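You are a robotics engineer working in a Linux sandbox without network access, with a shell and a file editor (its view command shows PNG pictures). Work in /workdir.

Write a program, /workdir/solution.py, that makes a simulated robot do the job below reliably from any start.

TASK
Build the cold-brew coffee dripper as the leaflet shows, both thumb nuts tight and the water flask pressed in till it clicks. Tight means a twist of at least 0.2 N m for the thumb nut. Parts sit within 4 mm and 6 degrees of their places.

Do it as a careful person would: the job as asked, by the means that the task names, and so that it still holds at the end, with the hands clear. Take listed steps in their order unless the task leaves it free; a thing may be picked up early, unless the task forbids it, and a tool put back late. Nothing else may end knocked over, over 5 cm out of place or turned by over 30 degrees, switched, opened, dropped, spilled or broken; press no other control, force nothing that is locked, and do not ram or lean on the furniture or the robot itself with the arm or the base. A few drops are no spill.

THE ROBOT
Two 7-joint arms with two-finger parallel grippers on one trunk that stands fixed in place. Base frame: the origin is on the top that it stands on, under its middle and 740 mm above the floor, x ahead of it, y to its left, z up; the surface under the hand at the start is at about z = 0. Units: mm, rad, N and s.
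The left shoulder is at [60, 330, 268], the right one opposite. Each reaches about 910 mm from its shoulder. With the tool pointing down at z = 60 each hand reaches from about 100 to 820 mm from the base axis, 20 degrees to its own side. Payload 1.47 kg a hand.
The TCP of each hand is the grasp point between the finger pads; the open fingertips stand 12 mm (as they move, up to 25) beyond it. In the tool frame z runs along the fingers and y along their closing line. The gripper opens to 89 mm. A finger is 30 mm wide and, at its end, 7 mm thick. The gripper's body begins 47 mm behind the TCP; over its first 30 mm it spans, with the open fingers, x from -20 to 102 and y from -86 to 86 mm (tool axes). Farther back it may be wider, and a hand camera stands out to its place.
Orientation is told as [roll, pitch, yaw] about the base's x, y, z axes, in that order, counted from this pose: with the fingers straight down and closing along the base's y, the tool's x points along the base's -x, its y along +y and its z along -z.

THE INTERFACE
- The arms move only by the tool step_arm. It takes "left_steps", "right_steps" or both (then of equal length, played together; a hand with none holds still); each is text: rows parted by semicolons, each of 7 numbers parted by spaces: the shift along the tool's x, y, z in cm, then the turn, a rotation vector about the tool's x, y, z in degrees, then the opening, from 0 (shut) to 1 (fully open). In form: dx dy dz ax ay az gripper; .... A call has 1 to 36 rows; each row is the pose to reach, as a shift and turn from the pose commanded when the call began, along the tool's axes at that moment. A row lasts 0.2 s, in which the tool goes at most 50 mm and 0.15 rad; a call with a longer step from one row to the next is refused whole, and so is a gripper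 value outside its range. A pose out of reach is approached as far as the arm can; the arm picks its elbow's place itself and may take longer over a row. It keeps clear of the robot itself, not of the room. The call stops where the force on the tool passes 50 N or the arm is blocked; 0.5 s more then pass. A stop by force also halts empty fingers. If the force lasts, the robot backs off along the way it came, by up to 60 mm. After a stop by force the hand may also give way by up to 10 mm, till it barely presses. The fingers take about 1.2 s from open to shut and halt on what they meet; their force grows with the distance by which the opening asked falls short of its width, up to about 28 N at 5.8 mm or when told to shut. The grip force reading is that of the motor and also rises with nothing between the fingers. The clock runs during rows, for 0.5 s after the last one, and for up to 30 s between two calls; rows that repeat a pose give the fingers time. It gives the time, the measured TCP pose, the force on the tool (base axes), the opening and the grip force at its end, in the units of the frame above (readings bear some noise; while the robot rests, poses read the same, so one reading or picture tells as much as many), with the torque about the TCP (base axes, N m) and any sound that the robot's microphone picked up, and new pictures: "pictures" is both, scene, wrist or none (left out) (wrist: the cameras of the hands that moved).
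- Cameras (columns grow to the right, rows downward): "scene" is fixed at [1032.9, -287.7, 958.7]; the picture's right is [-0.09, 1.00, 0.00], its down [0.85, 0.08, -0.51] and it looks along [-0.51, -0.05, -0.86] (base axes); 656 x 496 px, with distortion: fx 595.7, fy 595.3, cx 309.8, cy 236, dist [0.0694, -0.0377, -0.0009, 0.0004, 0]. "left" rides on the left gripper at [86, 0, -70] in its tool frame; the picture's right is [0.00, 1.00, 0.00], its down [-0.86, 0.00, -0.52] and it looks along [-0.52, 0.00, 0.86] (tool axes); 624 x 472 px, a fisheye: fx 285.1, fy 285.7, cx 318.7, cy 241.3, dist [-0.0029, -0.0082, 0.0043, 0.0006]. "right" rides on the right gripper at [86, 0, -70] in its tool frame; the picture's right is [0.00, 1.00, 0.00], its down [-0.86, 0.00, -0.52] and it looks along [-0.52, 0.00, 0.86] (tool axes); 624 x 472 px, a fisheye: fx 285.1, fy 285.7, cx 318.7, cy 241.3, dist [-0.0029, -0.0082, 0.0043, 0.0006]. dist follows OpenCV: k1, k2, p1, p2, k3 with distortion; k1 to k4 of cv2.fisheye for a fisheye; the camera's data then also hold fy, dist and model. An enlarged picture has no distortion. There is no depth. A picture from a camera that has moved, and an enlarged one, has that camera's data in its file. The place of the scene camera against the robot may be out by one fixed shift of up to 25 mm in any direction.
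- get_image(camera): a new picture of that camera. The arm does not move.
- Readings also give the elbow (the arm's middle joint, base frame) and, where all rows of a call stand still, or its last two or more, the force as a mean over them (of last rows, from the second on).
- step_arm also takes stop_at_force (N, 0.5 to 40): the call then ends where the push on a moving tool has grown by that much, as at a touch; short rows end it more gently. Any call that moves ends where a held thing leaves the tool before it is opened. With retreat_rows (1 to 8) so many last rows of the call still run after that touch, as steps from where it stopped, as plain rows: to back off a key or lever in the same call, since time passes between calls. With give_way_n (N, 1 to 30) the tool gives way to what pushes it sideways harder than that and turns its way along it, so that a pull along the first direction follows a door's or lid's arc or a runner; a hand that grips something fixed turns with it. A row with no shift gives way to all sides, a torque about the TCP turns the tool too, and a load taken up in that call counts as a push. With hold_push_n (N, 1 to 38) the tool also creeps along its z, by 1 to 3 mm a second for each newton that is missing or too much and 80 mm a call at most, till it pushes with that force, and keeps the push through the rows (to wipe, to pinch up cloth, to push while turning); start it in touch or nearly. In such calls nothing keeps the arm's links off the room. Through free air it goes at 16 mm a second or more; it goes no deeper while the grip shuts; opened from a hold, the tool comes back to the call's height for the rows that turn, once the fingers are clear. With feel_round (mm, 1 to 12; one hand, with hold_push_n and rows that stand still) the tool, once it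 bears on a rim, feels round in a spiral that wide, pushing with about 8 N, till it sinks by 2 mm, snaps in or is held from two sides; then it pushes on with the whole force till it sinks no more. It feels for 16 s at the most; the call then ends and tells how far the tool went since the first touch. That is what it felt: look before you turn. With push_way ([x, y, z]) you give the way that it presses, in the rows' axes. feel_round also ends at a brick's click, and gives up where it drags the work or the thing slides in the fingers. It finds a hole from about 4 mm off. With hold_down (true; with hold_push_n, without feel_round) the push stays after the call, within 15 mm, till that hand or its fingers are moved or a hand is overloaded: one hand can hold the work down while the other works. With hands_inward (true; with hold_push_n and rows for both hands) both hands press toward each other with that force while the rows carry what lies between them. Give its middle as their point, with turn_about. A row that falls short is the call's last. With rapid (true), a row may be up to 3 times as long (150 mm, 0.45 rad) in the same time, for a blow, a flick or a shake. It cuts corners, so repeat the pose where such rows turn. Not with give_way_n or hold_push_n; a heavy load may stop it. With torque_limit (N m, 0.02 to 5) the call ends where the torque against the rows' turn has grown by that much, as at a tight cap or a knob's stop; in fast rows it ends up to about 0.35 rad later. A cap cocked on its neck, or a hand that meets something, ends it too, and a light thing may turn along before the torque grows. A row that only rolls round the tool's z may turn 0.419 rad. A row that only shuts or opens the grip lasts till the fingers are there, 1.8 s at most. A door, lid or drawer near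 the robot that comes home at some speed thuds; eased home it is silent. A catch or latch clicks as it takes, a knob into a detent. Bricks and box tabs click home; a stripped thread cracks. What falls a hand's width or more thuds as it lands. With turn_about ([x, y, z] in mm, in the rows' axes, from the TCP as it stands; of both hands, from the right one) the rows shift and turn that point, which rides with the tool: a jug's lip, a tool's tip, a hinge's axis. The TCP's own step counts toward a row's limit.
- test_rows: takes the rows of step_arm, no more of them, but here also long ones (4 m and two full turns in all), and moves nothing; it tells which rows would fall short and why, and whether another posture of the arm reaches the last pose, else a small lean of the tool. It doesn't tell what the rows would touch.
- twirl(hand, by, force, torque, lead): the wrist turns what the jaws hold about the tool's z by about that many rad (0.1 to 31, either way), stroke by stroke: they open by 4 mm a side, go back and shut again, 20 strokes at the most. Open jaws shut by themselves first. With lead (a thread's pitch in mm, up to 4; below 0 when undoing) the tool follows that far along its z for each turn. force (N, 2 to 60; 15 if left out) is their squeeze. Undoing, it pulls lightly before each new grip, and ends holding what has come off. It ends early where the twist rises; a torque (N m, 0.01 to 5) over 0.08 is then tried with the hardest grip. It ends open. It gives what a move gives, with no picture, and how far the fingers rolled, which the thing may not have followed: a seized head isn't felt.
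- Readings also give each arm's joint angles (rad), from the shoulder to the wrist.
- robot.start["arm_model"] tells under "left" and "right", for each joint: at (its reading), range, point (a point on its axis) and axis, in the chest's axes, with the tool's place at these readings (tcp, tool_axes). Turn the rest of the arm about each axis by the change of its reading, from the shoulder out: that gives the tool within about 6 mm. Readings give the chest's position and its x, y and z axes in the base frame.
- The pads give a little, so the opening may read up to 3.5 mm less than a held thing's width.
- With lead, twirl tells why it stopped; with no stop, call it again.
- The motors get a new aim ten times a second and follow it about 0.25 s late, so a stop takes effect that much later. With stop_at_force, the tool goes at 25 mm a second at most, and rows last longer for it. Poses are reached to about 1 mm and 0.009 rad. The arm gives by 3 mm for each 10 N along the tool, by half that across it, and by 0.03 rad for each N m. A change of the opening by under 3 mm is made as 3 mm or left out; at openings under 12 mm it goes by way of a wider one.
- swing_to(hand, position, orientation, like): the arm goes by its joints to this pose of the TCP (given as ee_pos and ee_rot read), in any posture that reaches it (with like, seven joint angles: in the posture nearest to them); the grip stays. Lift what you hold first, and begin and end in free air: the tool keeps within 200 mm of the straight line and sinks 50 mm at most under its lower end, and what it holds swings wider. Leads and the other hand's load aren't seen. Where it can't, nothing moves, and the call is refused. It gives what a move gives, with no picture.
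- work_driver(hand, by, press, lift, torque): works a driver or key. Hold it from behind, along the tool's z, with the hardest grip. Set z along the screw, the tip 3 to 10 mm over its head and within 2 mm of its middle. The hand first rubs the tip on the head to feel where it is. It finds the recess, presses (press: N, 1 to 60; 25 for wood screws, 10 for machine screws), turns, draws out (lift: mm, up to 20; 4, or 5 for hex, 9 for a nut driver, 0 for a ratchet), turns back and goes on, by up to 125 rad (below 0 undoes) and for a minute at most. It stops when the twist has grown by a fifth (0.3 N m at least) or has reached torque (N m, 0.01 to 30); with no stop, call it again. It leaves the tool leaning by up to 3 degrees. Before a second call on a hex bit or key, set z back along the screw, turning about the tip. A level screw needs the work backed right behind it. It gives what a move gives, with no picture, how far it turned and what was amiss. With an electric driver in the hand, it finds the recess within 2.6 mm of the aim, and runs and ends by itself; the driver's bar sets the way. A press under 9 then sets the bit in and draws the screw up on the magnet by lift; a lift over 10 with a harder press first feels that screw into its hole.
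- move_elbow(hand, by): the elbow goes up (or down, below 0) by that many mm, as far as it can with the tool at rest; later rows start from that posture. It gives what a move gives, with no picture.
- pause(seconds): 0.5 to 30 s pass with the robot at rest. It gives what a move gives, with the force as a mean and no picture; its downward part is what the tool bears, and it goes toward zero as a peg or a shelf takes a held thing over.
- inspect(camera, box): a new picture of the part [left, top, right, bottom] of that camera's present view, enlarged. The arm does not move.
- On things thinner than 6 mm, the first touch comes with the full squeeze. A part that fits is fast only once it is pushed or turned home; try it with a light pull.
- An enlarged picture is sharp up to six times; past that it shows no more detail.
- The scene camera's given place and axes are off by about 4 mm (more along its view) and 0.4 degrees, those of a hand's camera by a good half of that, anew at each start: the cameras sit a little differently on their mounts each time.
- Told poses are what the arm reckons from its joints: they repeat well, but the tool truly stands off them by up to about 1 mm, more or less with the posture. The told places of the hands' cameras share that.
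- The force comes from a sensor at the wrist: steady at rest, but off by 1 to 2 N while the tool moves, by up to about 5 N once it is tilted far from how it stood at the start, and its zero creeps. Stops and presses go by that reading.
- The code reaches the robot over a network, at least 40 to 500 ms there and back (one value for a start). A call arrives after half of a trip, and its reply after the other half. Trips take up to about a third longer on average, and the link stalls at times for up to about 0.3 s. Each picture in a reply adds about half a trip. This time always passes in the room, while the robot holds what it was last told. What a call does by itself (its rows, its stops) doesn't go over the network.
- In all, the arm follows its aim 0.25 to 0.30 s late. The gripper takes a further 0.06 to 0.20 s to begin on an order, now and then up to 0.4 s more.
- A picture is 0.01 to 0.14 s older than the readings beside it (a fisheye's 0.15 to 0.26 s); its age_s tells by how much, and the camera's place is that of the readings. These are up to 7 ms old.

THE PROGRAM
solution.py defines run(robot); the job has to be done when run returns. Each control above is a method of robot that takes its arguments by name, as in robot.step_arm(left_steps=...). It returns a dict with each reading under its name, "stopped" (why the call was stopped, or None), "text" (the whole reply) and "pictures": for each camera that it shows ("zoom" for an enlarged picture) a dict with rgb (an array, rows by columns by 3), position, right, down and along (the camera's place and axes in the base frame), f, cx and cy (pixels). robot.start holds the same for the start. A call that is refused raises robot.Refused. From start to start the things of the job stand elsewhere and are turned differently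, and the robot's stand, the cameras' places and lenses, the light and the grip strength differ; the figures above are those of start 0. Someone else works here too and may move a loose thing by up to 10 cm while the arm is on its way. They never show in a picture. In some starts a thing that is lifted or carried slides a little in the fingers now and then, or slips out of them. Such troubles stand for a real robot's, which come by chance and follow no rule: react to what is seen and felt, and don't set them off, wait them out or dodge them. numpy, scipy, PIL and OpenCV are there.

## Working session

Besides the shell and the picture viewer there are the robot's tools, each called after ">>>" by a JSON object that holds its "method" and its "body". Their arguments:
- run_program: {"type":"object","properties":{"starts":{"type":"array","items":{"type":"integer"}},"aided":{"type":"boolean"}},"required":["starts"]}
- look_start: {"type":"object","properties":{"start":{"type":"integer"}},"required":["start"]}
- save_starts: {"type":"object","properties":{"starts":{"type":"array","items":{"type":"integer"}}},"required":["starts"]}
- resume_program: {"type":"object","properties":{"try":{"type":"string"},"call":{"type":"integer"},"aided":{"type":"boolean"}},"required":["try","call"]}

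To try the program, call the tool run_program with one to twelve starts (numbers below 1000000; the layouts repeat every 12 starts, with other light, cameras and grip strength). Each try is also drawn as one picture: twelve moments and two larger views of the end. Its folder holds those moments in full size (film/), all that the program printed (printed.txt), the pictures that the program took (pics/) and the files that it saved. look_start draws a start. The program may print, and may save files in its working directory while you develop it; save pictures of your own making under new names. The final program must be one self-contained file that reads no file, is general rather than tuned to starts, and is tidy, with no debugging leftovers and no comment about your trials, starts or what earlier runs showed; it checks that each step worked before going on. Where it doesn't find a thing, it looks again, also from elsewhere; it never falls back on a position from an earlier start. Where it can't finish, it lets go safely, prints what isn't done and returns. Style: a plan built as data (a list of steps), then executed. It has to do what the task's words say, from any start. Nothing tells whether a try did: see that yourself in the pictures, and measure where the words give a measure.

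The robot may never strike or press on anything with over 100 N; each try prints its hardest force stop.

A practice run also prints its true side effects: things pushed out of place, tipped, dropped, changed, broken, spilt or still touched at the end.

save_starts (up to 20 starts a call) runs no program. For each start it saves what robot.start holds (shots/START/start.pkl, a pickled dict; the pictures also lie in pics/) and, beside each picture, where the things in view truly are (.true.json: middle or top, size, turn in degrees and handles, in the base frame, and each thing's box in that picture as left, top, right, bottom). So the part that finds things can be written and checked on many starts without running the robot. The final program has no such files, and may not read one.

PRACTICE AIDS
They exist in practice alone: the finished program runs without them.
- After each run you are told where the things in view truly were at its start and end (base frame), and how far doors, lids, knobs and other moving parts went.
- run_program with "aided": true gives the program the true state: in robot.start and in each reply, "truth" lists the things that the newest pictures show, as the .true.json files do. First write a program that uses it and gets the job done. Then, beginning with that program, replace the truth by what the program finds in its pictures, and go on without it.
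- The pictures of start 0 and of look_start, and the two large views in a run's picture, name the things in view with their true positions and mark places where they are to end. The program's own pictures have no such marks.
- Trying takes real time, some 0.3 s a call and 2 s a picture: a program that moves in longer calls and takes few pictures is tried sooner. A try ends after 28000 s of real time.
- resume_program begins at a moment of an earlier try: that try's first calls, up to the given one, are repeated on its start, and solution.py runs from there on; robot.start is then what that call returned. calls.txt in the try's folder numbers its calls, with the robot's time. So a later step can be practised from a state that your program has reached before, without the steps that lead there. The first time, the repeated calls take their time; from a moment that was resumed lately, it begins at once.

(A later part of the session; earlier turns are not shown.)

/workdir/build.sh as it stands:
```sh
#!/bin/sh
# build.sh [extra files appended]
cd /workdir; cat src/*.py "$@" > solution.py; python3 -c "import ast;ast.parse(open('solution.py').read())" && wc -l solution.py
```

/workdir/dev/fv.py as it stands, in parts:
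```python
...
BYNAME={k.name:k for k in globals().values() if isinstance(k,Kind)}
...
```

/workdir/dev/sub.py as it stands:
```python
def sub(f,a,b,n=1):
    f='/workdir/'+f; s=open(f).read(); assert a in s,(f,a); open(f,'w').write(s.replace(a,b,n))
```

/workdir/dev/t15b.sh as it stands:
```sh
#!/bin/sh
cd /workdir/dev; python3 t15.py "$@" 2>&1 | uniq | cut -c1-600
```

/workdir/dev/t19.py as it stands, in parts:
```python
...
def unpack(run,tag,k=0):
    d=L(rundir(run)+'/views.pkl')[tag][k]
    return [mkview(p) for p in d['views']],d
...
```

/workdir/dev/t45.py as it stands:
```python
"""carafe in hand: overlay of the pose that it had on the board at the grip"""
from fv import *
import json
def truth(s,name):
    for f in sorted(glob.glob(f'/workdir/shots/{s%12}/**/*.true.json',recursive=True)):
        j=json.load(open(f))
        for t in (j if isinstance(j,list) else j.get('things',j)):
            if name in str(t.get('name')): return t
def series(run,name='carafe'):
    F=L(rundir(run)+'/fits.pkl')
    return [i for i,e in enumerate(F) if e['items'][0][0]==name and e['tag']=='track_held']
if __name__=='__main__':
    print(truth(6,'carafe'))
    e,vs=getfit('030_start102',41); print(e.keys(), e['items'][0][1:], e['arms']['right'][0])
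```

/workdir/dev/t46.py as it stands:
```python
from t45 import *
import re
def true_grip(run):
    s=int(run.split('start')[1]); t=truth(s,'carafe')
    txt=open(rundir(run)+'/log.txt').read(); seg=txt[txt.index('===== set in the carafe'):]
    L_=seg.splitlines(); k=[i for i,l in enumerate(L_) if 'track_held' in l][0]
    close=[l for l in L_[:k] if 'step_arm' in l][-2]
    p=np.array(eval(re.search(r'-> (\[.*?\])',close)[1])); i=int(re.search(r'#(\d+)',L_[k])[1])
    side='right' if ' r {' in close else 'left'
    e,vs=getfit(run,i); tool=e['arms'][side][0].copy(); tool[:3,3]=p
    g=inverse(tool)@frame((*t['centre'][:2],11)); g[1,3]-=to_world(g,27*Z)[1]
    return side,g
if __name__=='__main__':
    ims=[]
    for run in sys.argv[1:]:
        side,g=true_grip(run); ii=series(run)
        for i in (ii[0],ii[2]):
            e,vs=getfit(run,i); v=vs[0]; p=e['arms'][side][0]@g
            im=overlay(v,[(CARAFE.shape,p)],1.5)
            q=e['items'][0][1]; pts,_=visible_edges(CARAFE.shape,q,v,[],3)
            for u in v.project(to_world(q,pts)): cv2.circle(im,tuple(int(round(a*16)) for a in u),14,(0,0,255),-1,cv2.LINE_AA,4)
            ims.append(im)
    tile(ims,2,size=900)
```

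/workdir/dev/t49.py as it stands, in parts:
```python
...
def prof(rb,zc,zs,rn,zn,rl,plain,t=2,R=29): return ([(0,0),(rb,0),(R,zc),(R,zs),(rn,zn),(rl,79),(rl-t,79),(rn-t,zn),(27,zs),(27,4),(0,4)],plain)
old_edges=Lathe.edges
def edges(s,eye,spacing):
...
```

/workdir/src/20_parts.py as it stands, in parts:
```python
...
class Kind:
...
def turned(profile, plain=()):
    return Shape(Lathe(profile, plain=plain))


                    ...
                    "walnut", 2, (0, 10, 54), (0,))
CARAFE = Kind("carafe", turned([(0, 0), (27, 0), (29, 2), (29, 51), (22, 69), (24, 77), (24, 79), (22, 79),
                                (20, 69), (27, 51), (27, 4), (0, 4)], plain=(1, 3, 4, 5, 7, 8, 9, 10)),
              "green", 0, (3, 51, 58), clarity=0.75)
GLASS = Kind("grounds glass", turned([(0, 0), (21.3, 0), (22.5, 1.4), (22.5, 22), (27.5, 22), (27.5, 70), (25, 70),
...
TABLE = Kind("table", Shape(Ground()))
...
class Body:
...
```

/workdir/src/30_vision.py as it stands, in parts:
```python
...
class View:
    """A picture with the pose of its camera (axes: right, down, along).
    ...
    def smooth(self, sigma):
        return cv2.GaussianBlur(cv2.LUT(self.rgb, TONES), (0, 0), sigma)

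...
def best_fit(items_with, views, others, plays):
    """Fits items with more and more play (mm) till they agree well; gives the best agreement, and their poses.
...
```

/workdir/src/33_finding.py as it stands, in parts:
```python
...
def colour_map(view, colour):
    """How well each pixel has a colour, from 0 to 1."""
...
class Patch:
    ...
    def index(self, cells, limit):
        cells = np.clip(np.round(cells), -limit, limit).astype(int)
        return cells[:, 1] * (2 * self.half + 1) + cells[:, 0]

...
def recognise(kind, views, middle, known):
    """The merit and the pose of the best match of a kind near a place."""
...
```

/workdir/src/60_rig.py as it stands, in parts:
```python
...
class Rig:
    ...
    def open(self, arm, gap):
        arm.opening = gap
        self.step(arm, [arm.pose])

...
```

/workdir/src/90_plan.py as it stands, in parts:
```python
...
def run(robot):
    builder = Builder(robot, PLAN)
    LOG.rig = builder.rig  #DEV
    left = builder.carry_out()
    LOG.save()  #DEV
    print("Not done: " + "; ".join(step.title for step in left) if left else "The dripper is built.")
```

```bash
cd /workdir && for r in 029_start90 030_start102; do echo $r; awk '/===== set in the lid/,0' runs/$r/log.txt | grep -v "swing_to\|track_dripper" | cut -c1-150 | head -70; done
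```

```text
029_start90
===== set in the lid
   [608] t1441 step_arm r {'right_steps': 1} -> [353.4, -268.6, 423.9] F[-0.1, 0.4, 0.0] g45.6  
  fit#155 track lid | 0.92 p1.2 [-1.6 -1.1 -0.5] [-1.1  1.1 -0. ]
   [613] t1448 step_arm r {'right_steps': 3, 'stop_at_force': 6} -> [80.2, -151.1, 84.9] F[-0.1, 0.4, -0.1] g45.6  
  fit#156 track lid | 0.90 p1.2 [ 0.1 -0.2  0.2] [-0.  0.  0.]
   [616] t1451 step_arm r {'right_steps': 9, 'stop_at_force': 6} -> [69.0, -160.9, 52.4] F[-0.4, -0.3, -0.6] g45.6  
   [617] t1453 step_arm r {'right_steps': 1} -> [69.3, -160.4, 52.7] F[0.0, 0.4, -0.2] g19.6  
   [618] t1456 step_arm r {'right_steps': 5, 'stop_at_force': 15} -> [69.5, -160.5, 102.3] F[-0.3, 0.2, -0.5] g19.6  
  fit#157 track_held lid | 0.73 p0.3 [ 0.3 -0.3 -0.1] [ 0.7  0.5 -0. ]
  fit#158 track_held lid | 0.44 p3 [ 3.6 -0.2  0.5] [ 0.3 -1.6 -0. ]
  fit#159 track_held lid | 0.53 p3 [-1.8 -0.  -0.4] [-0.2  7.8  0. ]
  fit#160 track_held lid | 0.50 p3 [ 8.  -0.2  1.1] [0.1 2.5 0. ]
  fit#161 track_held lid | 0.55 p7 [-1.8  0.  -0.1] [-0.6 25.7  0.1]
  fit#162 track_held lid | 0.37 p7 [11.7 -0.1  3.1] [-0.2  4.2 -0. ]
  fit#163 track_held lid | 0.38 p3 [-2.8 -0.2  2. ] [-0.   4.3  0. ]
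  fit#164 track_held lid | 0.74 p0.3 [0.1 0.3 0. ] [ 0.2  0.1 -0. ]
  fit#165 track_held lid | 0.51 p3 [-1.3  0.7 -2. ] [-0.1  1.9  0. ]
  fit#166 track_held lid | 0.65 p3 [-6.2  0.2  4. ] [0.5 4.  0. ]
  fit#167 track_held lid | 0.60 p3 [ 3.8  0.5 -1.2] [-0.7  6.6 -0. ]
  fit#168 track_held lid | 0.69 p7 [-5.1 -0.   6.6] [ 1.4 19.4 -0. ]
  fit#169 track_held lid | 0.50 p3 [2.7 0.3 3.9] [ 0.9 -4.1 -0. ]
  fit#170 track_held lid | 0.58 p3 [-3.9  0.4  4.8] [-0.2 -3.5 -0. ]
   miss [ -0.53   0.96 -38.01] h 60.01 turn 0.25
   [628] t1474 step_arm r {'right_steps': 8, 'stop_at_force': 5} -> [348.7, -258.8, 399.8] F[-0.2, 0.1, -0.2] g19.6  
  fit#172 track_held lid | 0.73 p0.3 [ 0.1 -0.   0. ] [-0. -0.  0.]
  fit#173 track_held lid | 0.51 p3 [ 4.8  0.2 -1.3] [-0.4  2.7 -0. ]
  fit#174 track_held lid | 0.67 p3 [-6.9 -0.5  4.7] [ 1.2  3.2 -0. ]
  fit#175 track_held lid | 0.58 p3 [ 1.4 -0.3 -2.4] [ 0.6  6.9 -0. ]
  fit#176 track_held lid | 0.70 p7 [-5.4 -0.5  6.7] [ 1.3 20.4 -0. ]
  fit#177 track_held lid | 0.58 p3 [ 2.5 -0.2  2.3] [ 0.2 -2.4 -0. ]
  fit#178 track_held lid | 0.56 p3 [-4.1 -0.1  6.7] [-0.8 -2.8  0. ]
   miss [  0.12  -0.46 -10.48] h 22.48 turn 0.24
   [631] t1479 step_arm r {'right_steps': 3, 'stop_at_force': 5} -> [348.7, -259.3, 389.2] F[-0.2, 0.3, -0.4] g19.6  
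  fit#180 track_held lid | 0.74 p0.3 [-0.  0. -0.] [ 0.  0. -0.]
  fit#181 track_held lid | 0.54 p3 [ 2.7  0.4 -1.8] [-0.4  2.9 -0. ]
  fit#182 track_held lid | 0.68 p3 [-6.7 -0.4  4.5] [ 0.9  3.1 -0. ]
  fit#183 track_held lid | 0.56 p3 [ 0.8 -0.4 -2.6] [0.8 7.  0. ]
  fit#184 track_held lid | 0.64 p3 [-5.7  0.   5.6] [1.4 9.  0. ]
  fit#185 track_held lid | 0.54 p3 [2.8 0.3 1.8] [-0.8 -1.6 -0. ]
  fit#186 track_held lid | 0.61 p3 [-5.1  0.2  7.5] [ 0.4 -3.7 -0. ]
   miss [ 0.07  0.25 -2.08] h 12.08 turn 0.25
   [634] t1484 step_arm r {'right_steps': 1, 'stop_at_force': 5} -> [348.8, -259.3, 386.7] F[-0.4, 0.2, -0.5] g19.6  
   [635] t1488 step_arm r {'right_steps': 17, 'stop_at_force': 5} -> [348.9, -259.2, 377.0] F[-0.6, 0.3, 0.2] g19.6 stopped in row 15 (right hand): th
   stop at -0.02 [-0.6  0.3  0.2]
   [636] t1490 step_arm r {'right_steps': 1} -> [348.9, -259.2, 377.0] F[-0.7, 0.3, -0.2] g46.0  
   [637] t1493 step_arm r {'right_steps': 6, 'stop_at_force': 8} -> [327.1, -221.9, 418.5] F[-0.4, 0.1, -0.2] g46.0  
  fit#189 track lid | 0.93 p1.2 [-0.   0.3  0.1] [-0.1  0.1 -0. ]
   seated? [-2.65  3.77  5.83] 0.16
   [640] t1496 step_arm r {'right_steps': 1} -> [327.0, -222.0, 418.7] F[-0.4, 0.1, -0.3] g88.7  
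  fit#190 examine lid | 0.92 p3 [ 0.4 -0.3 -0.1] [0.1 0.1 0. ]
   alikes [ 0.92 -0.22]
   seated? [-0.62  0.11  1.48] 0.08
030_start102
===== set in the lid
   [560] t1437 step_arm r {'right_steps': 1} -> [354.0, -268.9, 423.2] F[-0.3, 0.6, -0.3] g46.0  
  fit#152 track lid | 0.92 p1.2 [-0.7 -0.5 -1. ] [-1.2  1.1 -0.1]
   [565] t1444 step_arm r {'right_steps': 3, 'stop_at_force': 6} -> [80.1, -149.9, 83.8] F[-0.5, 0.3, -0.5] g46.0  
  fit#153 track lid | 0.90 p1.2 [-0.2 -0.5 -0.2] [0. 0. 0.]
   [568] t1448 step_arm r {'right_steps': 9, 'stop_at_force': 6} -> [69.6, -160.7, 52.0] F[-0.5, 0.4, -0.4] g46.0  
   [569] t1450 step_arm r {'right_steps': 1} -> [69.7, -160.7, 52.0] F[-0.4, 0.1, -0.4] g19.6  
   [570] t1453 step_arm r {'right_steps': 5, 'stop_at_force': 15} -> [69.3, -161.1, 102.3] F[-0.6, 0.5, -0.8] g19.6  
  fit#154 track_held lid | 0.69 p0.3 [ 0.  -0.1  0.1] [-0.  0.  0.]
  fit#155 track_held lid | 0.49 p3 [ 4.5  0.2 -1.5] [-0.2  3.9  0. ]
  fit#156 track_held lid | 0.59 p3 [-2.6 -0.1  0.3] [0.  7.3 0. ]
  fit#157 track_held lid | 0.52 p3 [ 8.8 -0.3  0.7] [ 0.7  5.8 -0. ]
  fit#158 track_held lid | 0.60 p7 [-2.4 -0.1  1. ] [ 0.1 24.6  0. ]
  fit#159 track_held lid | 0.36 p3 [-0.9 -0.8  3.2] [ -0.6 -13.3   0. ]
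  fit#160 track_held lid | 0.46 p3 [ 1.  -0.4 -3.1] [-0.1 20.1 -0. ]
  fit#161 track_held lid | 0.68 p0.3 [-0.1  0.1 -0.3] [0.1 0.2 0. ]
  fit#162 track_held lid | 0.47 p3 [ 3.   0.1 -1. ] [0. 1. 0.]
  fit#163 track_held lid | 0.61 p3 [-3.3 -0.   1.4] [ 0.2  4.3 -0. ]
  fit#164 track_held lid | 0.59 p3 [-1.6  0.9 -5.1] [-1.6  6.4 -0. ]
  fit#165 track_held lid | 0.62 p3 [-3.9  0.1  2.1] [ 0.5 10.6 -0. ]
  fit#166 track_held lid | 0.56 p3 [-1.9  0.8 -5. ] [0.6 2.5 0. ]
  fit#167 track_held lid | 0.54 p3 [-1.4 -0.1  5.7] [ 0.3 10.5  0. ]
   miss [ -0.36  -0.82 -37.93] h 59.93 turn 0.54
   [580] t1471 step_arm r {'right_steps': 8, 'stop_at_force': 5} -> [348.5, -260.7, 398.6] F[-0.5, 0.1, 0.3] g19.6  
  fit#169 track_held lid | 0.70 p0.3 [-0.1 -0.   0.1] [-0.1 -0.   0. ]
  fit#170 track_held lid | 0.61 p7 [-15.6  -0.8  -6. ] [ 0.7 15.2  0. ]
  fit#171 track_held lid | 0.65 p3 [-3.7 -0.1  1.6] [0.4 4.6 0. ]
  fit#172 track_held lid | 0.55 p3 [ 7.3 -0.1  1.3] [0.3 3.5 0. ]
  fit#173 track_held lid | 0.63 p3 [-4.9  0.2  2.7] [-1.1 12.3 -0. ]
  fit#174 track_held lid | 0.65 p3 [-5.9  0.9 -2. ] [ -0.4 -14.4   0. ]
  fit#175 track_held lid | 0.56 p3 [-3.7  0.1  0.5] [-1.3 -2.9  0. ]
   miss [ -0.05   0.86 -10.13] h 22.13 turn 0.48
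   [583] t1478 step_arm r {'right_steps': 3, 'stop_at_force': 5} -> [348.7, -259.7, 388.7] F[-0.6, 0.3, 0.3] g19.6  
  fit#177 track_held lid | 0.72 p0.3 [-0.1  0.   0. ] [ 0. -0. -0.]
  fit#178 track_held lid | 0.60 p7 [-12.9  -0.2  -4.6] [ 3.6 11.1  0. ]
  fit#179 track_held lid | 0.68 p3 [-2.8 -0.   2. ] [-0.2  2.7  0. ]
  fit#180 track_held lid | 0.69 p7 [-0.7  1.8 -3. ] [ 0.3 -3.9 -0. ]
  fit#181 track_held lid | 0.64 p3 [-4.4  0.4  2.4] [-1.  11.7 -0. ]
  fit#182 track_held lid | 0.66 p3 [-5.9  1.  -2.1] [ -0.8 -14.3   0. ]
  fit#183 track_held lid | 0.59 p3 [-3.6  0.1 -0.4] [-1.1 -4.3  0. ]
   miss [-0.41 -0.23 -1.97] h 11.97 turn 0.47
   [586] t1483 step_arm r {'right_steps': 1, 'stop_at_force': 5} -> [347.9, -259.3, 386.4] F[-0.7, 0.0, 0.2] g19.6  
   [587] t1487 step_arm r {'right_steps': 17, 'stop_at_force': 5} -> [348.6, -259.6, 376.4] F[-0.6, 0.1, 0.9] g19.6 stopped in row 16 (right hand): th
   stop at -0.13 [-0.6  0.1  0.9]
   [588] t1489 step_arm r {'right_steps': 1} -> [348.6, -259.6, 376.4] F[-0.6, 0.2, 0.5] g46.0  
   [589] t1492 step_arm r {'right_steps': 6, 'stop_at_force': 8} -> [327.1, -223.3, 418.2] F[-0.4, 0.3, 0.3] g46.0  
  fit#186 track lid | 0.93 p1.2 [-0.4 -0.1  0.1] [-0.6  0.1 -0. ]
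   seated? [-3.53  4.38  6.52] 0.23
   [592] t1496 step_arm r {'right_steps': 1} -> [327.2, -223.1, 418.9] F[-0.6, 0.3, 0.6] g88.8  
  fit#187 examine lid | 0.90 p3 [-0.2  0.4  0.1] [0.3 0.2 0. ]
   alikes [ 0.9  -0.35]
   seated? [-1.06  0.29  0.75] 0.13
```

```bash
cd /workdir && awk '/===== set in the second nut/,/===== set in the valve/' runs/030_start101/log.txt | grep -v "swing_to" | cut -c1-330 | sed -n 14,70p; grep -h twirl runs/030_*/log.txt | sed 's/.*-> //' | cut -c1-260 | awk 'NR%3==1' | head -24
```

```text
  fit#157 track_dripper plinth | 0.95 p0.5 [ 0.2 -0.4  0.8] [ 0.1 -0.  -0.2]
   miss [ 0.46 -0.88 -9.25] h 28.25 turn 0.89
   [592] t1400 step_arm r {'right_steps': 2, 'stop_at_force': 5} -> [408.7, -317.6, 300.0] F[1.2, 0.2, -1.1] g26.9  
  fit#158 track_held thumb nut | 0.88 p0.3 [ 0.1  0.1 -0.2] [-0.1 -0.1  0. ]
  fit#159 track_dripper plinth | 0.94 p0.2 [ 0.1 -0.2 -0.1] [-0. -0. -0.]
   miss [-0.35 -0.83 -1.32] h 18.32 turn 0.36
   [595] t1403 step_arm r {'right_steps': 1, 'stop_at_force': 5} -> [408.6, -318.5, 299.1] F[1.1, 0.3, -1.1] g26.9  
   [596] t1406 step_arm r {'right_steps': 22, 'stop_at_force': 5} -> [408.7, -318.8, 290.7] F[0.7, 0.1, 0.1] g26.9 stopped in row 12 (right hand): the force on the tool changed by as much as was asked 
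   stop at 8.82 [0.7 0.1 0.1]
===== tighten the second nut
   [597] t1472 twirl r {'by': 31, 'force': 15, 'torque': 0.3, 'lead': 1.25} -> [409.5, -316.4, 292.0] F[1.0, 0.5, -0.7] g41.2  ['fingers rolled: 18.675', 'strokes: 7']
   [598] t1532 twirl r {'by': 31, 'force': 15, 'torque': 0.3, 'lead': 1.25} -> [408.2, -316.0, 293.2] F[1.1, 0.5, -0.8] g0.0 the grip shut on nothing ['fingers rolled: 9.425', 'strokes: 4']
   [599] t1534 step_arm r {'right_steps': 1} -> [407.7, -315.8, 293.0] F[1.2, 0.6, -0.6] g52.4  
   [600] t1537 step_arm r {'right_steps': 6, 'stop_at_force': 8} -> [406.8, -316.2, 353.4] F[1.1, 0.6, -1.1] g52.9  
  fit#160 track_dripper plinth | 0.94 p1.2 [-1.1 -1.3 -0. ] [ 0.4 -0.4 -0.3]
  fit#161 track thumb nut | 0.80 p3 [-3.4 -1.4  1.1] [1.6 3.  0. ]
   seated? [-1.39  0.76  1.1 ] 3.35
SETBACK the second nut didn't take the twist 
===== tighten the second nut
  fit#162 track_dripper plinth | 0.92 p1.2 [-0.1  0.1  0. ] [-0.  -0.1 -0. ]
   [606] t1545 step_arm r {'right_steps': 3, 'stop_at_force': 6} -> [406.2, -320.1, 317.1] F[1.2, 0.6, -0.9] g52.4  
  fit#163 track_dripper plinth | 0.94 p1.2 [ 0.2 -0.3  0.6] [ 0.  0. -0.]
   [609] t1549 step_arm r {'right_steps': 9, 'stop_at_force': 6} -> [405.6, -320.7, 282.6] F[1.1, 0.1, -0.8] g52.4  
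   [610] t1607 twirl r {'by': 31, 'force': 15, 'torque': 0.3, 'lead': 1.25} -> [406.3, -320.8, 282.2] F[1.3, 0.7, -0.9] g41.2 the twist at the wrist rose to the torque asked for ['fingers rolled: 9.879', 'strokes: 7']
   [611] t1608 step_arm r {'right_steps': 1} -> [406.3, -320.8, 282.2] F[1.4, 0.7, -1.0] g53.1  
   [612] t1612 step_arm r {'right_steps': 6, 'stop_at_force': 8} -> [405.8, -320.5, 341.8] F[1.2, 0.5, -0.9] g53.1  
  fit#164 track_dripper plinth | 0.92 p1.2 [-0.5  0.6 -0.8] [-0.1  0.  -0. ]
  fit#165 track thumb nut | 0.91 p1.2 [ 0.3 -0.7  0.6] [ 0.2  0.3 -0. ]
   seated? [ 0.51 -0.68  1.42] 0.34
===== make sure that the first nut is still tight
  fit#166 track_dripper plinth | 0.91 p1.2 [ 0.9 -0.2  1.4] [-0.2  0.2  0. ]
   [618] t1619 step_arm r {'right_steps': 3, 'stop_at_force': 6} -> [301.4, -215.1, 317.8] F[1.2, 0.6, -1.0] g53.1  
  fit#167 track_dripper plinth | 0.93 p1.2 [ 0.1  0.2 -0.1] [-0.1  0.1 -0. ]
   [621] t1624 step_arm r {'right_steps': 9, 'stop_at_force': 6} -> [301.7, -214.6, 282.6] F[1.3, 0.6, -0.8] g53.1  
   [622] t1637 twirl r {'by': 31, 'force': 15, 'torque': 0.3, 'lead': 1.25} -> [301.5, -214.7, 282.3] F[1.5, 0.6, -0.9] g41.2 the twist at the wrist rose to the torque asked for ['fingers rolled: 0.017', 'strokes: 2']
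   [623] t1638 step_arm r {'right_steps': 1} -> [301.5, -214.7, 282.3] F[1.5, 0.6, -0.9] g53.1  
   [624] t1641 step_arm r {'right_steps': 7, 'stop_at_force': 8} -> [301.4, -214.8, 342.8] F[1.3, 0.7, -1.0] g53.1  
  fit#168 track_dripper plinth | 0.88 p1.2 [-0.6 -0.3 -0.6] [ 0.1 -0.  -0. ]
  fit#169 track thumb nut | 0.92 p1.2 [ 0.1 -0.2  0.6] [ 0.3  0.3 -0. ]
   seated? [ 0.99 -0.15  1.13] 0.44
===== set in the valve
[304.4, -213.0, 285.5] F[0.8, -0.6, -0.1] g41.2  ['fingers rolled: 18.5', 'strokes: 7']
[407.7, -320.9, 284.3] F[0.6, -0.8, 0.0] g41.2  ['fingers rolled: 19.722', 'strokes: 7']
[301.1, -215.6, 282.5] F[0.6, -0.8, -0.4] g41.2 the twist at the wrist rose to the torque asked for ['fingers rolled: 0.017', 'strokes: 2']
[299.8, -214.9, 286.3] F[1.1, 0.1, -0.9] g40.7 the twist at the wrist rose to the torque asked for ['fingers rolled: 3.543', 'strokes: 4']
[406.3, -320.8, 282.2] F[1.3, 0.7, -0.9] g41.2 the twist at the wrist rose to the torque asked for ['fingers rolled: 9.879', 'strokes: 7']
[301.7, -213.3, 280.7] F[-0.1, 0.1, -0.4] g41.2  ['fingers rolled: 15.708', 'strokes: 6']
[407.9, -318.4, 281.3] F[-0.5, 0.3, -0.1] g41.2  ['fingers rolled: 16.93', 'strokes: 6']
[302.1, -214.5, 290.6] F[0.0, 0.8, 0.0] g41.2  ['fingers rolled: 16.755', 'strokes: 6']
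[408.2, -319.9, 291.4] F[0.3, 0.7, 0.1] g41.2  ['fingers rolled: 16.057', 'strokes: 6']
[300.5, -215.8, 284.0] F[0.0, 0.7, 0.1] g40.5 the twist at the wrist rose to the torque asked for ['fingers rolled: 0.297', 'strokes: 2']
[299.2, -214.5, 282.8] F[0.0, -0.4, 0.0] g40.7 the twist at the wrist rose to the torque asked for ['fingers rolled: 5.515', 'strokes: 5']
[405.8, -321.2, 289.0] F[-0.2, 0.0, -0.2] g41.2 the twist at the wrist rose to the torque asked for ['fingers rolled: 2.496', 'strokes: 3']
[301.7, -218.2, 284.7] F[0.0, 0.9, -0.5] g41.2  ['fingers rolled: 15.708', 'strokes: 6']
[408.5, -319.6, 284.9] F[-0.4, 0.3, -1.1] g41.2  ['fingers rolled: 17.104', 'strokes: 6']
[299.8, -214.3, 287.4] F[-0.3, 0.4, 0.1] g41.2  ['fingers rolled: 17.977', 'strokes: 7']
[407.4, -320.2, 286.9] F[-0.4, 0.2, 0.0] g41.2  ['fingers rolled: 19.199', 'strokes: 7']
[301.9, -216.2, 281.9] F[-0.7, 0.8, 0.2] g41.2 the twist at the wrist rose to the torque asked for ['fingers rolled: 0.297', 'strokes: 2']
[301.3, -213.3, 281.0] F[-0.4, -0.4, -0.8] g41.0 the twist at the wrist rose to the torque asked for ['fingers rolled: 5.061', 'strokes: 4']
[408.4, -321.9, 283.0] F[0.4, -0.2, -0.2] g41.0 the twist at the wrist rose to the torque asked for ['fingers rolled: 4.294', 'strokes: 5']
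[300.4, -212.1, 283.2] F[0.1, 0.4, 0.1] g41.2  ['fingers rolled: 15.882', 'strokes: 6']
[409.5, -319.5, 284.8] F[-0.1, 0.7, 0.4] g41.7  ['fingers rolled: 15.533', 'strokes: 6']
[301.6, -215.0, 286.5] F[-0.3, 0.7, 0.5] g41.3  ['fingers rolled: 17.977', 'strokes: 7']
[407.5, -320.0, 287.3] F[-0.6, 0.7, 0.1] g41.3  ['fingers rolled: 18.5', 'strokes: 7']
[299.9, -217.1, 281.4] F[-0.4, 0.5, 0.1] g41.3 the twist at the wrist rose to the torque asked for ['fingers rolled: 0.384', 'strokes: 2']
```

```bash
cd /workdir/dev && time python3 t49.py "{n:([(0,0),(26,0),(29,3),(29,zs),(23,zn),(25,H),(23,H),(21,zn),(27,zs),(27,4),(0,4)],ALL[1:],()) for n,zs,zn,H in [('H78.4',53,68.5,78.4),('H78',53,68,78)]}"; ls t*.py | tr '\n' ' '; grep -l "views.pkl" *.py
```

```text
16 24 24
H78.4    held mean [-0.002 -0.157 -0.264  0.033  0.187  0.83 ] sd [0.842 0.228 0.725 0.195 0.448 0.024]
         table mean [ 0.429  0.424  0.087  0.199 -1.145  0.781] sd [1.526 0.567 0.579 0.434 1.427 0.04 ]
         exam mean [0.65  0.073 0.847] max [1.635 0.967 0.917] min [ 0.168 -1.104  0.719]
         verify mean [ 1.335 -0.142  0.17   0.897] max [2.535 0.719 0.357 0.934] min [ 0.11  -0.854  0.052  0.857]
H78      held mean [ 0.033 -0.29  -0.283 -0.071  0.154  0.823] sd [1.566 0.36  0.921 0.319 0.488 0.029]
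         table mean [ 1.632  0.461  0.517  0.241 -1.491  0.777] sd [1.169 0.457 0.765 0.193 1.476 0.044]
         exam mean [0.664 0.469 0.84 ] max [1.787 1.365 0.919] min [ 0.205 -0.734  0.716]
         verify mean [1.329 0.271 0.173 0.894] max [2.503 1.122 0.387 0.934] min [ 0.096 -0.459  0.047  0.85 ]
t1.py t10.py t11.py t12.py t13.py t14.py t15.py t16.py t17.py t18.py t19.py t2.py t20.py t21.py t22.py t23.py t24.py t25.py t26.py t27.py t28.py t29.py t3.py t4.py t40.py t41.py t42.py t43.py t44.py t45.py t46.py t47.py t48.py t49.py t5.py t6.py t7.py t8.py t9.py log.py
solution_026.py
solution_029.py
solution_030.py
t19.py
t5.py
real	0m47.046s
user	1m25.153s
sys	0m1.792s
```

```bash
cd /workdir/dev && cat > /tmp/e2.py <<'EOF'
from sub import *
sub('src/20_parts.py', '''CARAFE = Kind("carafe", turned([(0, 0), (27, 0), (29, 2), (29, 51), (22, 69), (24, 77), (24, 79), (22, 79),
                                (20, 69), (27, 51), (27, 4), (0, 4)], plain=(1, 3, 4, 5, 7, 8, 9, 10)),
              "green", 0, (3, 51, 58), clarity=0.75)''', '''CARAFE = Kind("carafe", turned([(0, 0), (26, 0), (29, 3), (29, 53), (23, 68.5), (25, 78.4), (23, 78.4), (21, 68.5),
                                (27, 53), (27, 4), (0, 4)], plain=(2, 3, 4, 6, 7, 8, 9)),
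              "green", 0, (3, 51, 58), clarity=0.8)''')
EOF
PYTHONPATH=. python3 /tmp/e2.py; cd ..; ./build.sh dev/log.py; cd dev; cat t19.py; cat v.py sv.py | head -40; grep -n "clarity" ../src/*
```

```text
2593 solution.py
from fv import *
def unpack(run,tag,k=0):
    d=L(rundir(run)+'/views.pkl')[tag][k]
    return [mkview(p) for p in d['views']],d
if __name__=='__main__':
    ims=[]
    for run in ('017_start26','017_start27','017_start30'):
        vs,d=unpack(run,'over')
        for v in vs[:1]+vs[2:3]:
            p=to_world(BP,np.random.default_rng(0).uniform([-360,-160,11],[360,160,11],(1500,3)))
            print(run,v.cam,v.grey,np.median(v.sample(tones(v,.8),v.project(p[v.shows(p)])),0))
            v.grey=USUAL_GREY
            ims+=[v.rgb,np.repeat((colour_map(v,'grey')*255).astype('u1')[...,None],3,2)]
    tile(ims,4,size=450)
import sys,glob,pickle
from PIL import Image, ImageDraw
exec(''.join(open(f).read() for f in sorted(glob.glob('/workdir/src/*.py'))))
np.set_printoptions(precision=3,suppress=True,linewidth=160)
def L(f): return pickle.load(open(f,'rb'))
def told(p): return frame(p['position'],Rotation.from_matrix(np.array([p['right'],p['down'],p['along']]).T).as_matrix())
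def draw(view,bodies,spacing=1.5,scale=1,gain=1.3,others=()):
    im=np.clip(view.rgb*gain,0,255).astype('u1')
    if scale!=1: im=cv2.resize(im,None,fx=scale,fy=scale,interpolation=cv2.INTER_CUBIC)
    for k,(s,p) in enumerate(bodies):
        pts,_=visible_edges(s,p,view,others,spacing)
        for u in (view.project(to_world(p,pts))+.5)*scale-.5:
            cv2.circle(im,tuple(int(round(a*16)) for a in u),10,[(255,0,0),(0,255,0),(0,255,255),(255,0,255)][k%4],-1,cv2.LINE_AA,4)
    return im
def tile(ims,cols,out='/workdir/pics/m.png',size=None):
    if size: ims=[cv2.resize(i,(size,int(size*i.shape[0]/i.shape[1])),interpolation=cv2.INTER_AREA) for i in ims]
    h=max(i.shape[0] for i in ims);w=max(i.shape[1] for i in ims)
    W=np.zeros((h*((len(ims)+cols-1)//cols),w*min(cols,len(ims)),3),'u1')
    for k,i in enumerate(ims): W[k//cols*h:k//cols*h+i.shape[0],k%cols*w:k%cols*w+i.shape[1]]=i
    Image.fromarray(W).save(out)
from v import *
def load(run):
    out=[]
    for e in L(f'/workdir/runs/{run}/survey.pkl'):
        pic=dict(rgb=cv2.imdecode(e['png'],1),f=e['f'][0],fy=e['f'][1],cx=e['c'][0],cy=e['c'][1],model=e['model'],dist=e['dist'])
        blinds=[(b.shape,b.pose,3.0) for b in ROBOT]
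        for s,(pose,q,gap) in e['arms'].items():
            blinds.append((hand(gap).shape,pose,1.2) if s==e['cam'] else (Shape(Balls(*whole_arm(s,q))),np.eye(4),15.))
        if e['cam']!='scene': e['camera'][:3,3]=to_world(e['arms'][e['cam']][0],(85.65,0,-70.3))
        v=View(pic,e['camera'],blinds,USUAL_GREY); v.tag=e['tag']; v.cam=e['cam']; out.append(v)
    return out
import json,time
RUNS={int(r.split('start')[1])%12:r.split('/')[-1] for r in glob.glob('/workdir/runs/009_*')+glob.glob('/workdir/runs/010_*')}
KINDS={'stepped post':POST,'small carafe':CARAFE,'wide shelf':WIDE_SHELF,'narrow shelf':NARROW_SHELF,'grounds glass':GLASS,'drip sieve':SIEVE,'drip valve':VALVE,'flask lid':LID,'thumb nut':NUT,'water flask':FLASK,'dripper plinth':PLINTH,'dripper leaflet':LEAFLET,'dripper parts board':BOARD}
BYNAME={k.name:k for k in [*KINDS.values(),FIXTURES]}
BP=frame((396,-226,0),spin(2,np.radians(135)))
def truth(s):
    out=[]
    for c in ('scene','left','right'):
        for t in json.load(open(f'/workdir/shots/{s}/pics/000_{c}.true.json'))['things']:
../src/20_parts.py:14:    clarity: float = 1.0    # how well its edges show; less for glass
../src/20_parts.py:46:              "green", 0, (3, 51, 58), clarity=0.8)
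../src/20_parts.py:49:             "coffee", 0, (22, 70, 55), clarity=0.85)
../src/20_parts.py:60:             "blue", 0, (28, 85, 58), clarity=0.82)
../src/50_planning.py:75:            end_on = kind.clarity < 1 and angle_between(to_world(tool, HAND_CAMERA) - kind.shape.middle, Z) < 0.45
../src/70_scout.py:54:    return kind.clarity / (1 + 0.2 * np.mean(facing or 0))
../src/70_scout.py:164:            finds.append((agreement / body.kind.clarity - 0.08 * bool(tip), pose))
../src/70_scout.py:304:                if finds[-1][0] > 0.9 * kind.clarity:
```

```bash
cd /workdir/dev && cat > t50.py <<'EOF'
"""carafe recognition in the logged tour views, old against new profile"""
from t45 import *
from t19 import unpack
import unittest.mock as _m; G=best_fit.__globals__; G["LOG"]=_m.MagicMock()
OLD=turned([(0, 0), (27, 0), (29, 2), (29, 51), (22, 69), (24, 77), (24, 79), (22, 79),(20, 69), (27, 51), (27, 4), (0, 4)],(1, 3, 4, 5, 7, 8, 9, 10)); NEW=CARAFE.shape
def one(run):
    vs,d=unpack(run,'tour'); s=int(run.split('start')[1]); t=truth(s,'carafe'); c=np.array(t['centre'])
    known=[Body(BYNAME.get(m,TABLE),q) for m,q in d['bodies']]; out=[]
    for sh in (OLD,NEW):
        k=Kind('carafe',sh,'green',0,(3,51,58),clarity=.8)
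        m,p=recognise(k,vs,c+[3,-3,2],known)
        out.append('%.2f err %.1f tilt %3.0f'%(m,np.linalg.norm(Body(k,p).middle-c),np.degrees(Body(k,p).tilt)))
    View.smooth.cache_clear(); colour_map.cache_clear()
    return f"{run} L{s%12} true tilt {t['tilt']} | "+' | '.join(out)
from multiprocessing import Pool
for r in Pool(2).imap(one,[d.split('/')[-1] for d in sorted(glob.glob('/workdir/runs/0[23][09]_start*')) if int(d.split('/')[-1][:3])>28]): print(r)
EOF
time python3 t50.py
```

```text
029_start84 L0 true tilt 13 | 0.73 err 2.0 tilt   4 | 0.84 err 2.2 tilt  14
029_start85 L1 true tilt 17 | 0.93 err 1.4 tilt  16 | 0.85 err 2.0 tilt  19
029_start86 L2 true tilt 0 | 0.81 err 2.2 tilt   1 | 0.77 err 0.7 tilt   2
029_start87 L3 true tilt 0 | 0.90 err 1.5 tilt   1 | 0.66 err 3.9 tilt 179
029_start88 L4 true tilt 14 | 0.74 err 1.3 tilt   1 | 0.79 err 1.3 tilt   2
029_start89 L5 true tilt 92 | 0.85 err 2.4 tilt  93 | 0.88 err 1.2 tilt  93
029_start90 L6 true tilt 0 | 0.99 err 1.2 tilt   1 | 0.87 err 1.2 tilt   2
029_start91 L7 true tilt 0 | 0.84 err 1.5 tilt   1 | 0.83 err 2.1 tilt   2
029_start92 L8 true tilt 15 | 0.93 err 1.3 tilt  14 | 0.88 err 2.9 tilt  16
029_start93 L9 true tilt 7 | 0.95 err 2.0 tilt   6 | 0.86 err 1.9 tilt   9
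029_start94 L10 true tilt 0 | 0.89 err 0.7 tilt   1 | 0.90 err 0.9 tilt   2
029_start95 L11 true tilt 15 | 0.97 err 0.9 tilt  15 | 0.96 err 1.0 tilt  17
030_start100 L4 true tilt 14 | 0.70 err 2.5 tilt   2 | 0.79 err 1.4 tilt 164
030_start101 L5 true tilt 92 | 0.85 err 3.9 tilt  94 | 0.86 err 2.9 tilt  93
030_start102 L6 true tilt 0 | 0.84 err 1.9 tilt   1 | 0.80 err 2.1 tilt   2
030_start103 L7 true tilt 0 | 0.89 err 1.2 tilt   1 | 0.87 err 1.2 tilt   1
030_start104 L8 true tilt 15 | 0.80 err 3.2 tilt   9 | 0.87 err 2.4 tilt  16
030_start105 L9 true tilt 7 | 0.77 err 5.0 tilt   2 | 0.79 err 2.7 tilt   9
030_start106 L10 true tilt 0 | 0.92 err 1.0 tilt   1 | 0.89 err 1.0 tilt   1
030_start93 L9 true tilt 7 | 0.84 err 1.5 tilt   2 | 0.85 err 2.0 tilt  10
030_start96 L0 true tilt 13 | 0.86 err 2.1 tilt   8 | 0.95 err 2.8 tilt  14
030_start97 L1 true tilt 17 | 0.94 err 0.9 tilt  17 | 0.83 err 1.7 tilt  20
030_start98 L2 true tilt 0 | 0.81 err 2.1 tilt   1 | 0.73 err 1.0 tilt   2
030_start99 L3 true tilt 0 | 0.81 err 1.2 tilt   1 | 0.61 err 3.0 tilt   6
real	0m39.993s
user	1m15.402s
sys	0m0.552s
```

```bash
cd /workdir && time dev/t15b.sh 0 1 2 3 4 5 6 7 8 10 11 | tail -30
```

```text
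0 left 0 swings 62 left-arm 1 33s relays 0 
1 left 0 swings 62 left-arm 1 53s relays 1 
2 left 0 swings 60 left-arm 1 63s relays 1 
3 left 0 swings 62 left-arm 1 34s relays 0 
4 left 0 swings 60 left-arm 1 29s relays 0 
5 left 0 swings 86 left-arm 1 82s relays 1 OVERHANG 10.00 carafe
6 left 0 swings 68 left-arm 1 50s relays 1 OVERHANG 10.00 flask
7 left 0 swings 66 left-arm 1 47s relays 1 
8 left 0 swings 68 left-arm 1 89s relays 1 
10 left 0 swings 74 left-arm 1 58s relays 0 OVERHANG 10.00 post
11 left 0 swings 63 left-arm 1 46s relays 0 
real	5m14.747s
user	9m37.070s
sys	0m0.883s
```

```bash
cd /workdir/dev && python3 - <<'EOF'
s=open('t50.py').read(); t=open('t49.py').read()
ed=t[t.index('old_edges='):t.index('ALL=')]
s=s.replace('def one(run):',ed+'''P=[(0,0),(26,0),(29,3),(29,53),(23,68.5),(25,78.4),(23,78.4),(21,68.5),(27,53),(27,4),(0,4)]
def mk(plain,soft):
    sh=turned(P,plain); sh.solids[0].soft=soft; return sh
SH=[OLD,NEW,mk((2,3,4,6,7,8,9),(2,3)),mk((1,2,3,4,6,7,8,9),(1,2,3)),mk((2,3,4,6,7,8,9),(2,3,4,6,7,8,9))]
def one(run):''').replace('in (OLD,NEW)','in SH').replace("'%.2f err %.1f tilt %3.0f'","'%.2f e%.1f t%3.0f'")
open('t51.py','w').write(s)
EOF
time python3 t51.py
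```

```text
029_start84 L0 true tilt 13 | 0.73 e2.0 t  4 | 0.84 e2.2 t 14 | 0.76 e2.1 t  5 | 0.83 e2.2 t 14 | 0.85 e1.7 t 14
029_start85 L1 true tilt 17 | 0.93 e1.4 t 16 | 0.85 e2.0 t 19 | 0.76 e1.9 t162 | 0.95 e1.3 t 18 | 0.99 e1.0 t 17
029_start86 L2 true tilt 0 | 0.81 e2.2 t  1 | 0.77 e0.7 t  2 | 0.82 e1.3 t  0 | 0.83 e1.3 t  0 | 0.82 e0.9 t  0
029_start87 L3 true tilt 0 | 0.90 e1.5 t  1 | 0.66 e3.9 t179 | 0.92 e2.3 t  0 | 0.92 e2.3 t  0 | 0.90 e1.9 t  1
029_start88 L4 true tilt 14 | 0.74 e1.3 t  1 | 0.79 e1.3 t  2 | 0.75 e1.4 t  2 | 0.77 e1.4 t  2 | 0.71 e2.0 t  1
029_start89 L5 true tilt 92 | 0.85 e2.4 t 93 | 0.88 e1.2 t 93 | 0.88 e1.5 t 93 | 0.94 e1.2 t 92 | 0.88 e1.5 t 93
029_start90 L6 true tilt 0 | 0.99 e1.2 t  1 | 0.87 e1.2 t  2 | 0.94 e1.4 t  2 | 0.92 e1.4 t  2 | 0.93 e1.5 t  1
029_start91 L7 true tilt 0 | 0.84 e1.5 t  1 | 0.83 e2.1 t  2 | 0.86 e1.9 t  1 | 0.86 e1.9 t  1 | 0.84 e2.1 t  0
029_start92 L8 true tilt 15 | 0.93 e1.3 t 14 | 0.88 e2.9 t 16 | 0.83 e2.8 t 13 | 0.87 e2.9 t 16 | 0.84 e2.6 t 14
029_start93 L9 true tilt 7 | 0.95 e2.0 t  6 | 0.86 e1.9 t  9 | 0.82 e3.2 t169 | 0.81 e1.4 t168 | 0.79 e2.2 t169
029_start94 L10 true tilt 0 | 0.89 e0.7 t  1 | 0.90 e0.9 t  2 | 0.96 e1.3 t  0 | 0.97 e1.3 t  0 | 0.95 e1.4 t  0
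029_start95 L11 true tilt 15 | 0.97 e0.9 t 15 | 0.96 e1.0 t 17 | 1.05 e0.7 t 16 | 1.02 e1.1 t 17 | 1.06 e0.8 t 16
030_start100 L4 true tilt 14 | 0.70 e2.5 t  2 | 0.79 e1.4 t164 | 0.76 e1.4 t163 | 0.73 e2.2 t171 | 0.76 e1.4 t163
030_start101 L5 true tilt 92 | 0.85 e3.9 t 94 | 0.86 e2.9 t 93 | 0.75 e4.7 t 94 | 0.92 e3.2 t 92 | 0.75 e4.8 t 94
030_start102 L6 true tilt 0 | 0.84 e1.9 t  1 | 0.80 e2.1 t  2 | 0.88 e1.7 t  3 | 0.84 e1.7 t  3 | 0.89 e1.0 t  1
030_start103 L7 true tilt 0 | 0.89 e1.2 t  1 | 0.87 e1.2 t  1 | 0.92 e1.5 t  0 | 0.92 e0.9 t  1 | 0.90 e0.2 t  1
030_start104 L8 true tilt 15 | 0.80 e3.2 t  9 | 0.87 e2.4 t 16 | 0.84 e2.4 t 13 | 0.90 e2.4 t 16 | 0.92 e2.3 t 16
030_start105 L9 true tilt 7 | 0.77 e5.0 t  2 | 0.79 e2.7 t  9 | 0.90 e0.8 t  7 | 0.83 e2.3 t165 | 0.75 e2.0 t169
030_start106 L10 true tilt 0 | 0.92 e1.0 t  1 | 0.89 e1.0 t  1 | 0.94 e1.3 t  0 | 0.93 e1.3 t  0 | 0.91 e1.4 t  0
030_start93 L9 true tilt 7 | 0.84 e1.5 t  2 | 0.85 e2.0 t 10 | 0.81 e0.8 t  1 | 0.82 e2.8 t162 | 0.79 e2.8 t169
030_start96 L0 true tilt 13 | 0.86 e2.1 t  8 | 0.95 e2.8 t 14 | 0.83 e2.6 t  7 | 0.83 e2.8 t 10 | 0.99 e2.8 t 14
030_start97 L1 true tilt 17 | 0.94 e0.9 t 17 | 0.83 e1.7 t 20 | 0.94 e1.8 t 19 | 0.77 e1.2 t158 | 0.74 e1.6 t159
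030_start98 L2 true tilt 0 | 0.81 e2.1 t  1 | 0.73 e1.0 t  2 | 0.75 e2.0 t  0 | 0.75 e2.0 t  0 | 0.78 e1.2 t  0
030_start99 L3 true tilt 0 | 0.81 e1.2 t  1 | 0.61 e3.0 t  6 | 0.87 e0.8 t  0 | 0.88 e0.8 t  0 | 0.84 e1.1 t  1
real	1m38.835s
user	3m11.478s
sys	0m0.607s
```

```bash
cd /workdir && sed -n 165,252p src/33_finding.py
```

```text
def attitudes(kind):
    """The ways in which a thing may be turned where it lies."""
    if not kind.folds:
        k = np.arange(300)
        return np.array([turn_onto(Z, heading(a, b)) for a, b in zip(k * 2.39996, np.arcsin(1 - k / 149.5))])
    pitches = np.radians([90, 78, 102, 66, 114] if kind is POST else [0])
    yaws = np.radians(np.arange(0, 180 if kind.folds == 2 else 360, 4))
    return np.array([spin(2, yaw) @ spin(1, pitch) for yaw in yaws for pitch in pitches])


def best_views(views, middle, known, count):
    """The sharpest views of a place that see it from unlike sides."""
    views = [view for view in views if view.shows(middle[None] + [0, 0, 15], as_blinds(known))[0]]
    merits = np.array([sharpness(view, middle) for view in views])
    chosen = []
    while len(chosen) < min(count, len(views)):
        chosen.append(views[np.argmax(merits)])
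        merits *= [min(1, angle_between(view.eye - middle, chosen[-1].eye - middle) / 0.7) for view in views]
    return chosen


def guesses(kind, views, middle, known, count):
    """The unlike poses near a place at which a kind matches the views best."""
    step, turns = max(2.5, kind.shape.reach / 25), attitudes(kind)
    steps = np.arange(-4, 5) * step
    shifts = np.array(list(itertools.product(steps, steps, steps[1:-1] if kind.grip else [0])))
    for _ in range(5):
        patches = [Patch(view, kind, middle, step / 2, known) for view in views]
        poses = [frame(middle - axes @ kind.shape.centroid, axes) for axes in turns]
        scores = np.array([sum(patch.scores(kind, pose, shifts) for patch in patches) for pose in poses])
        shift = shifts[np.argmax(scores.max(0))]
        if np.abs(shift).max() < 3.5 * step:
            break
        middle = middle + shift
    merits, found = scores.max(1), []
    for _ in range(count):
        best = np.argmax(merits)
        found.append(shifted(poses[best], shifts[np.argmax(scores[best])]))
        axis = 0 if kind.folds in (1, 2) else 2
        merits[angle_between(turns[:, :, axis], turns[best, :, axis]) < 0.45] = -np.inf
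    return found


def colour_share(kind, pose, views, known):
    """How much of a part has its colour in the views."""
    skin = to_world(pose, sketch(kind, 0, 0)[2])
    samples = [view.sample(colour_map(view, kind.colour), view.project(skin[view.shows(skin, as_blinds(known))]))
               for view in views]
    return np.concatenate([[0], *samples]).mean()


def look_alikes(kind, pose):
    """Poses with much the same outline: a post that is slid along itself, a round part that is turned end for end."""
    if kind is POST:
        return [pose @ frame(Z * slide) for slide in range(-105, 106, 15) if slide]
    return [] if kind.folds else [pose @ frame(Z * sum(kind.grip[:2]), spin(0, np.pi))]


def unrest(kind, pose, known):
    """What speaks against a pose at which a part floats, or sinks into something."""
    gap = gaps(to_world(pose, kind.shape.skin(kind.shape.reach / 8)), known).min()
    return 0.04 * max(0, abs(gap) - 1.5) + 0.08 * max(0, -3 - gap)


def recognise(kind, views, middle, known):
    """The merit and the pose of the best match of a kind near a place."""
    standing = [body for body in known if body.kind not in (BOARD, TABLE)]
    if not kind.grip:
        middle = np.array([*middle[:2], kind.shape.centroid[2] + BOARD_TOP])
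    views, size = best_views(views, middle, standing, 4), max(1, kind.shape.reach / 60)

    def refined(pose):
        belief = Belief(pose, (10, 10, 10 if kind.grip else 1), (0.2 if kind.grip else 0.003,) * 2 + (0.2,),
                        frame(kind.shape.middle))
        agreement = fit([(kind.shape, belief)], views, as_blinds(standing), (4 * size, 2.5 * size, 1.5 * size, 1.5))
        return (agreement + 0.4 * colour_share(kind, belief.pose, views, standing)
                - (unrest(kind, belief.pose, known) if kind.grip else 0), belief.pose)

    if not views:
        return 0.0, None
    best = max(map(refined, guesses(kind, views, middle, standing, 1 if kind.folds else 3)), key=merit_of)
    return max([best, *map(refined, look_alikes(kind, best[1]))], key=merit_of)


def merit_of(find):
    return find[0]
```

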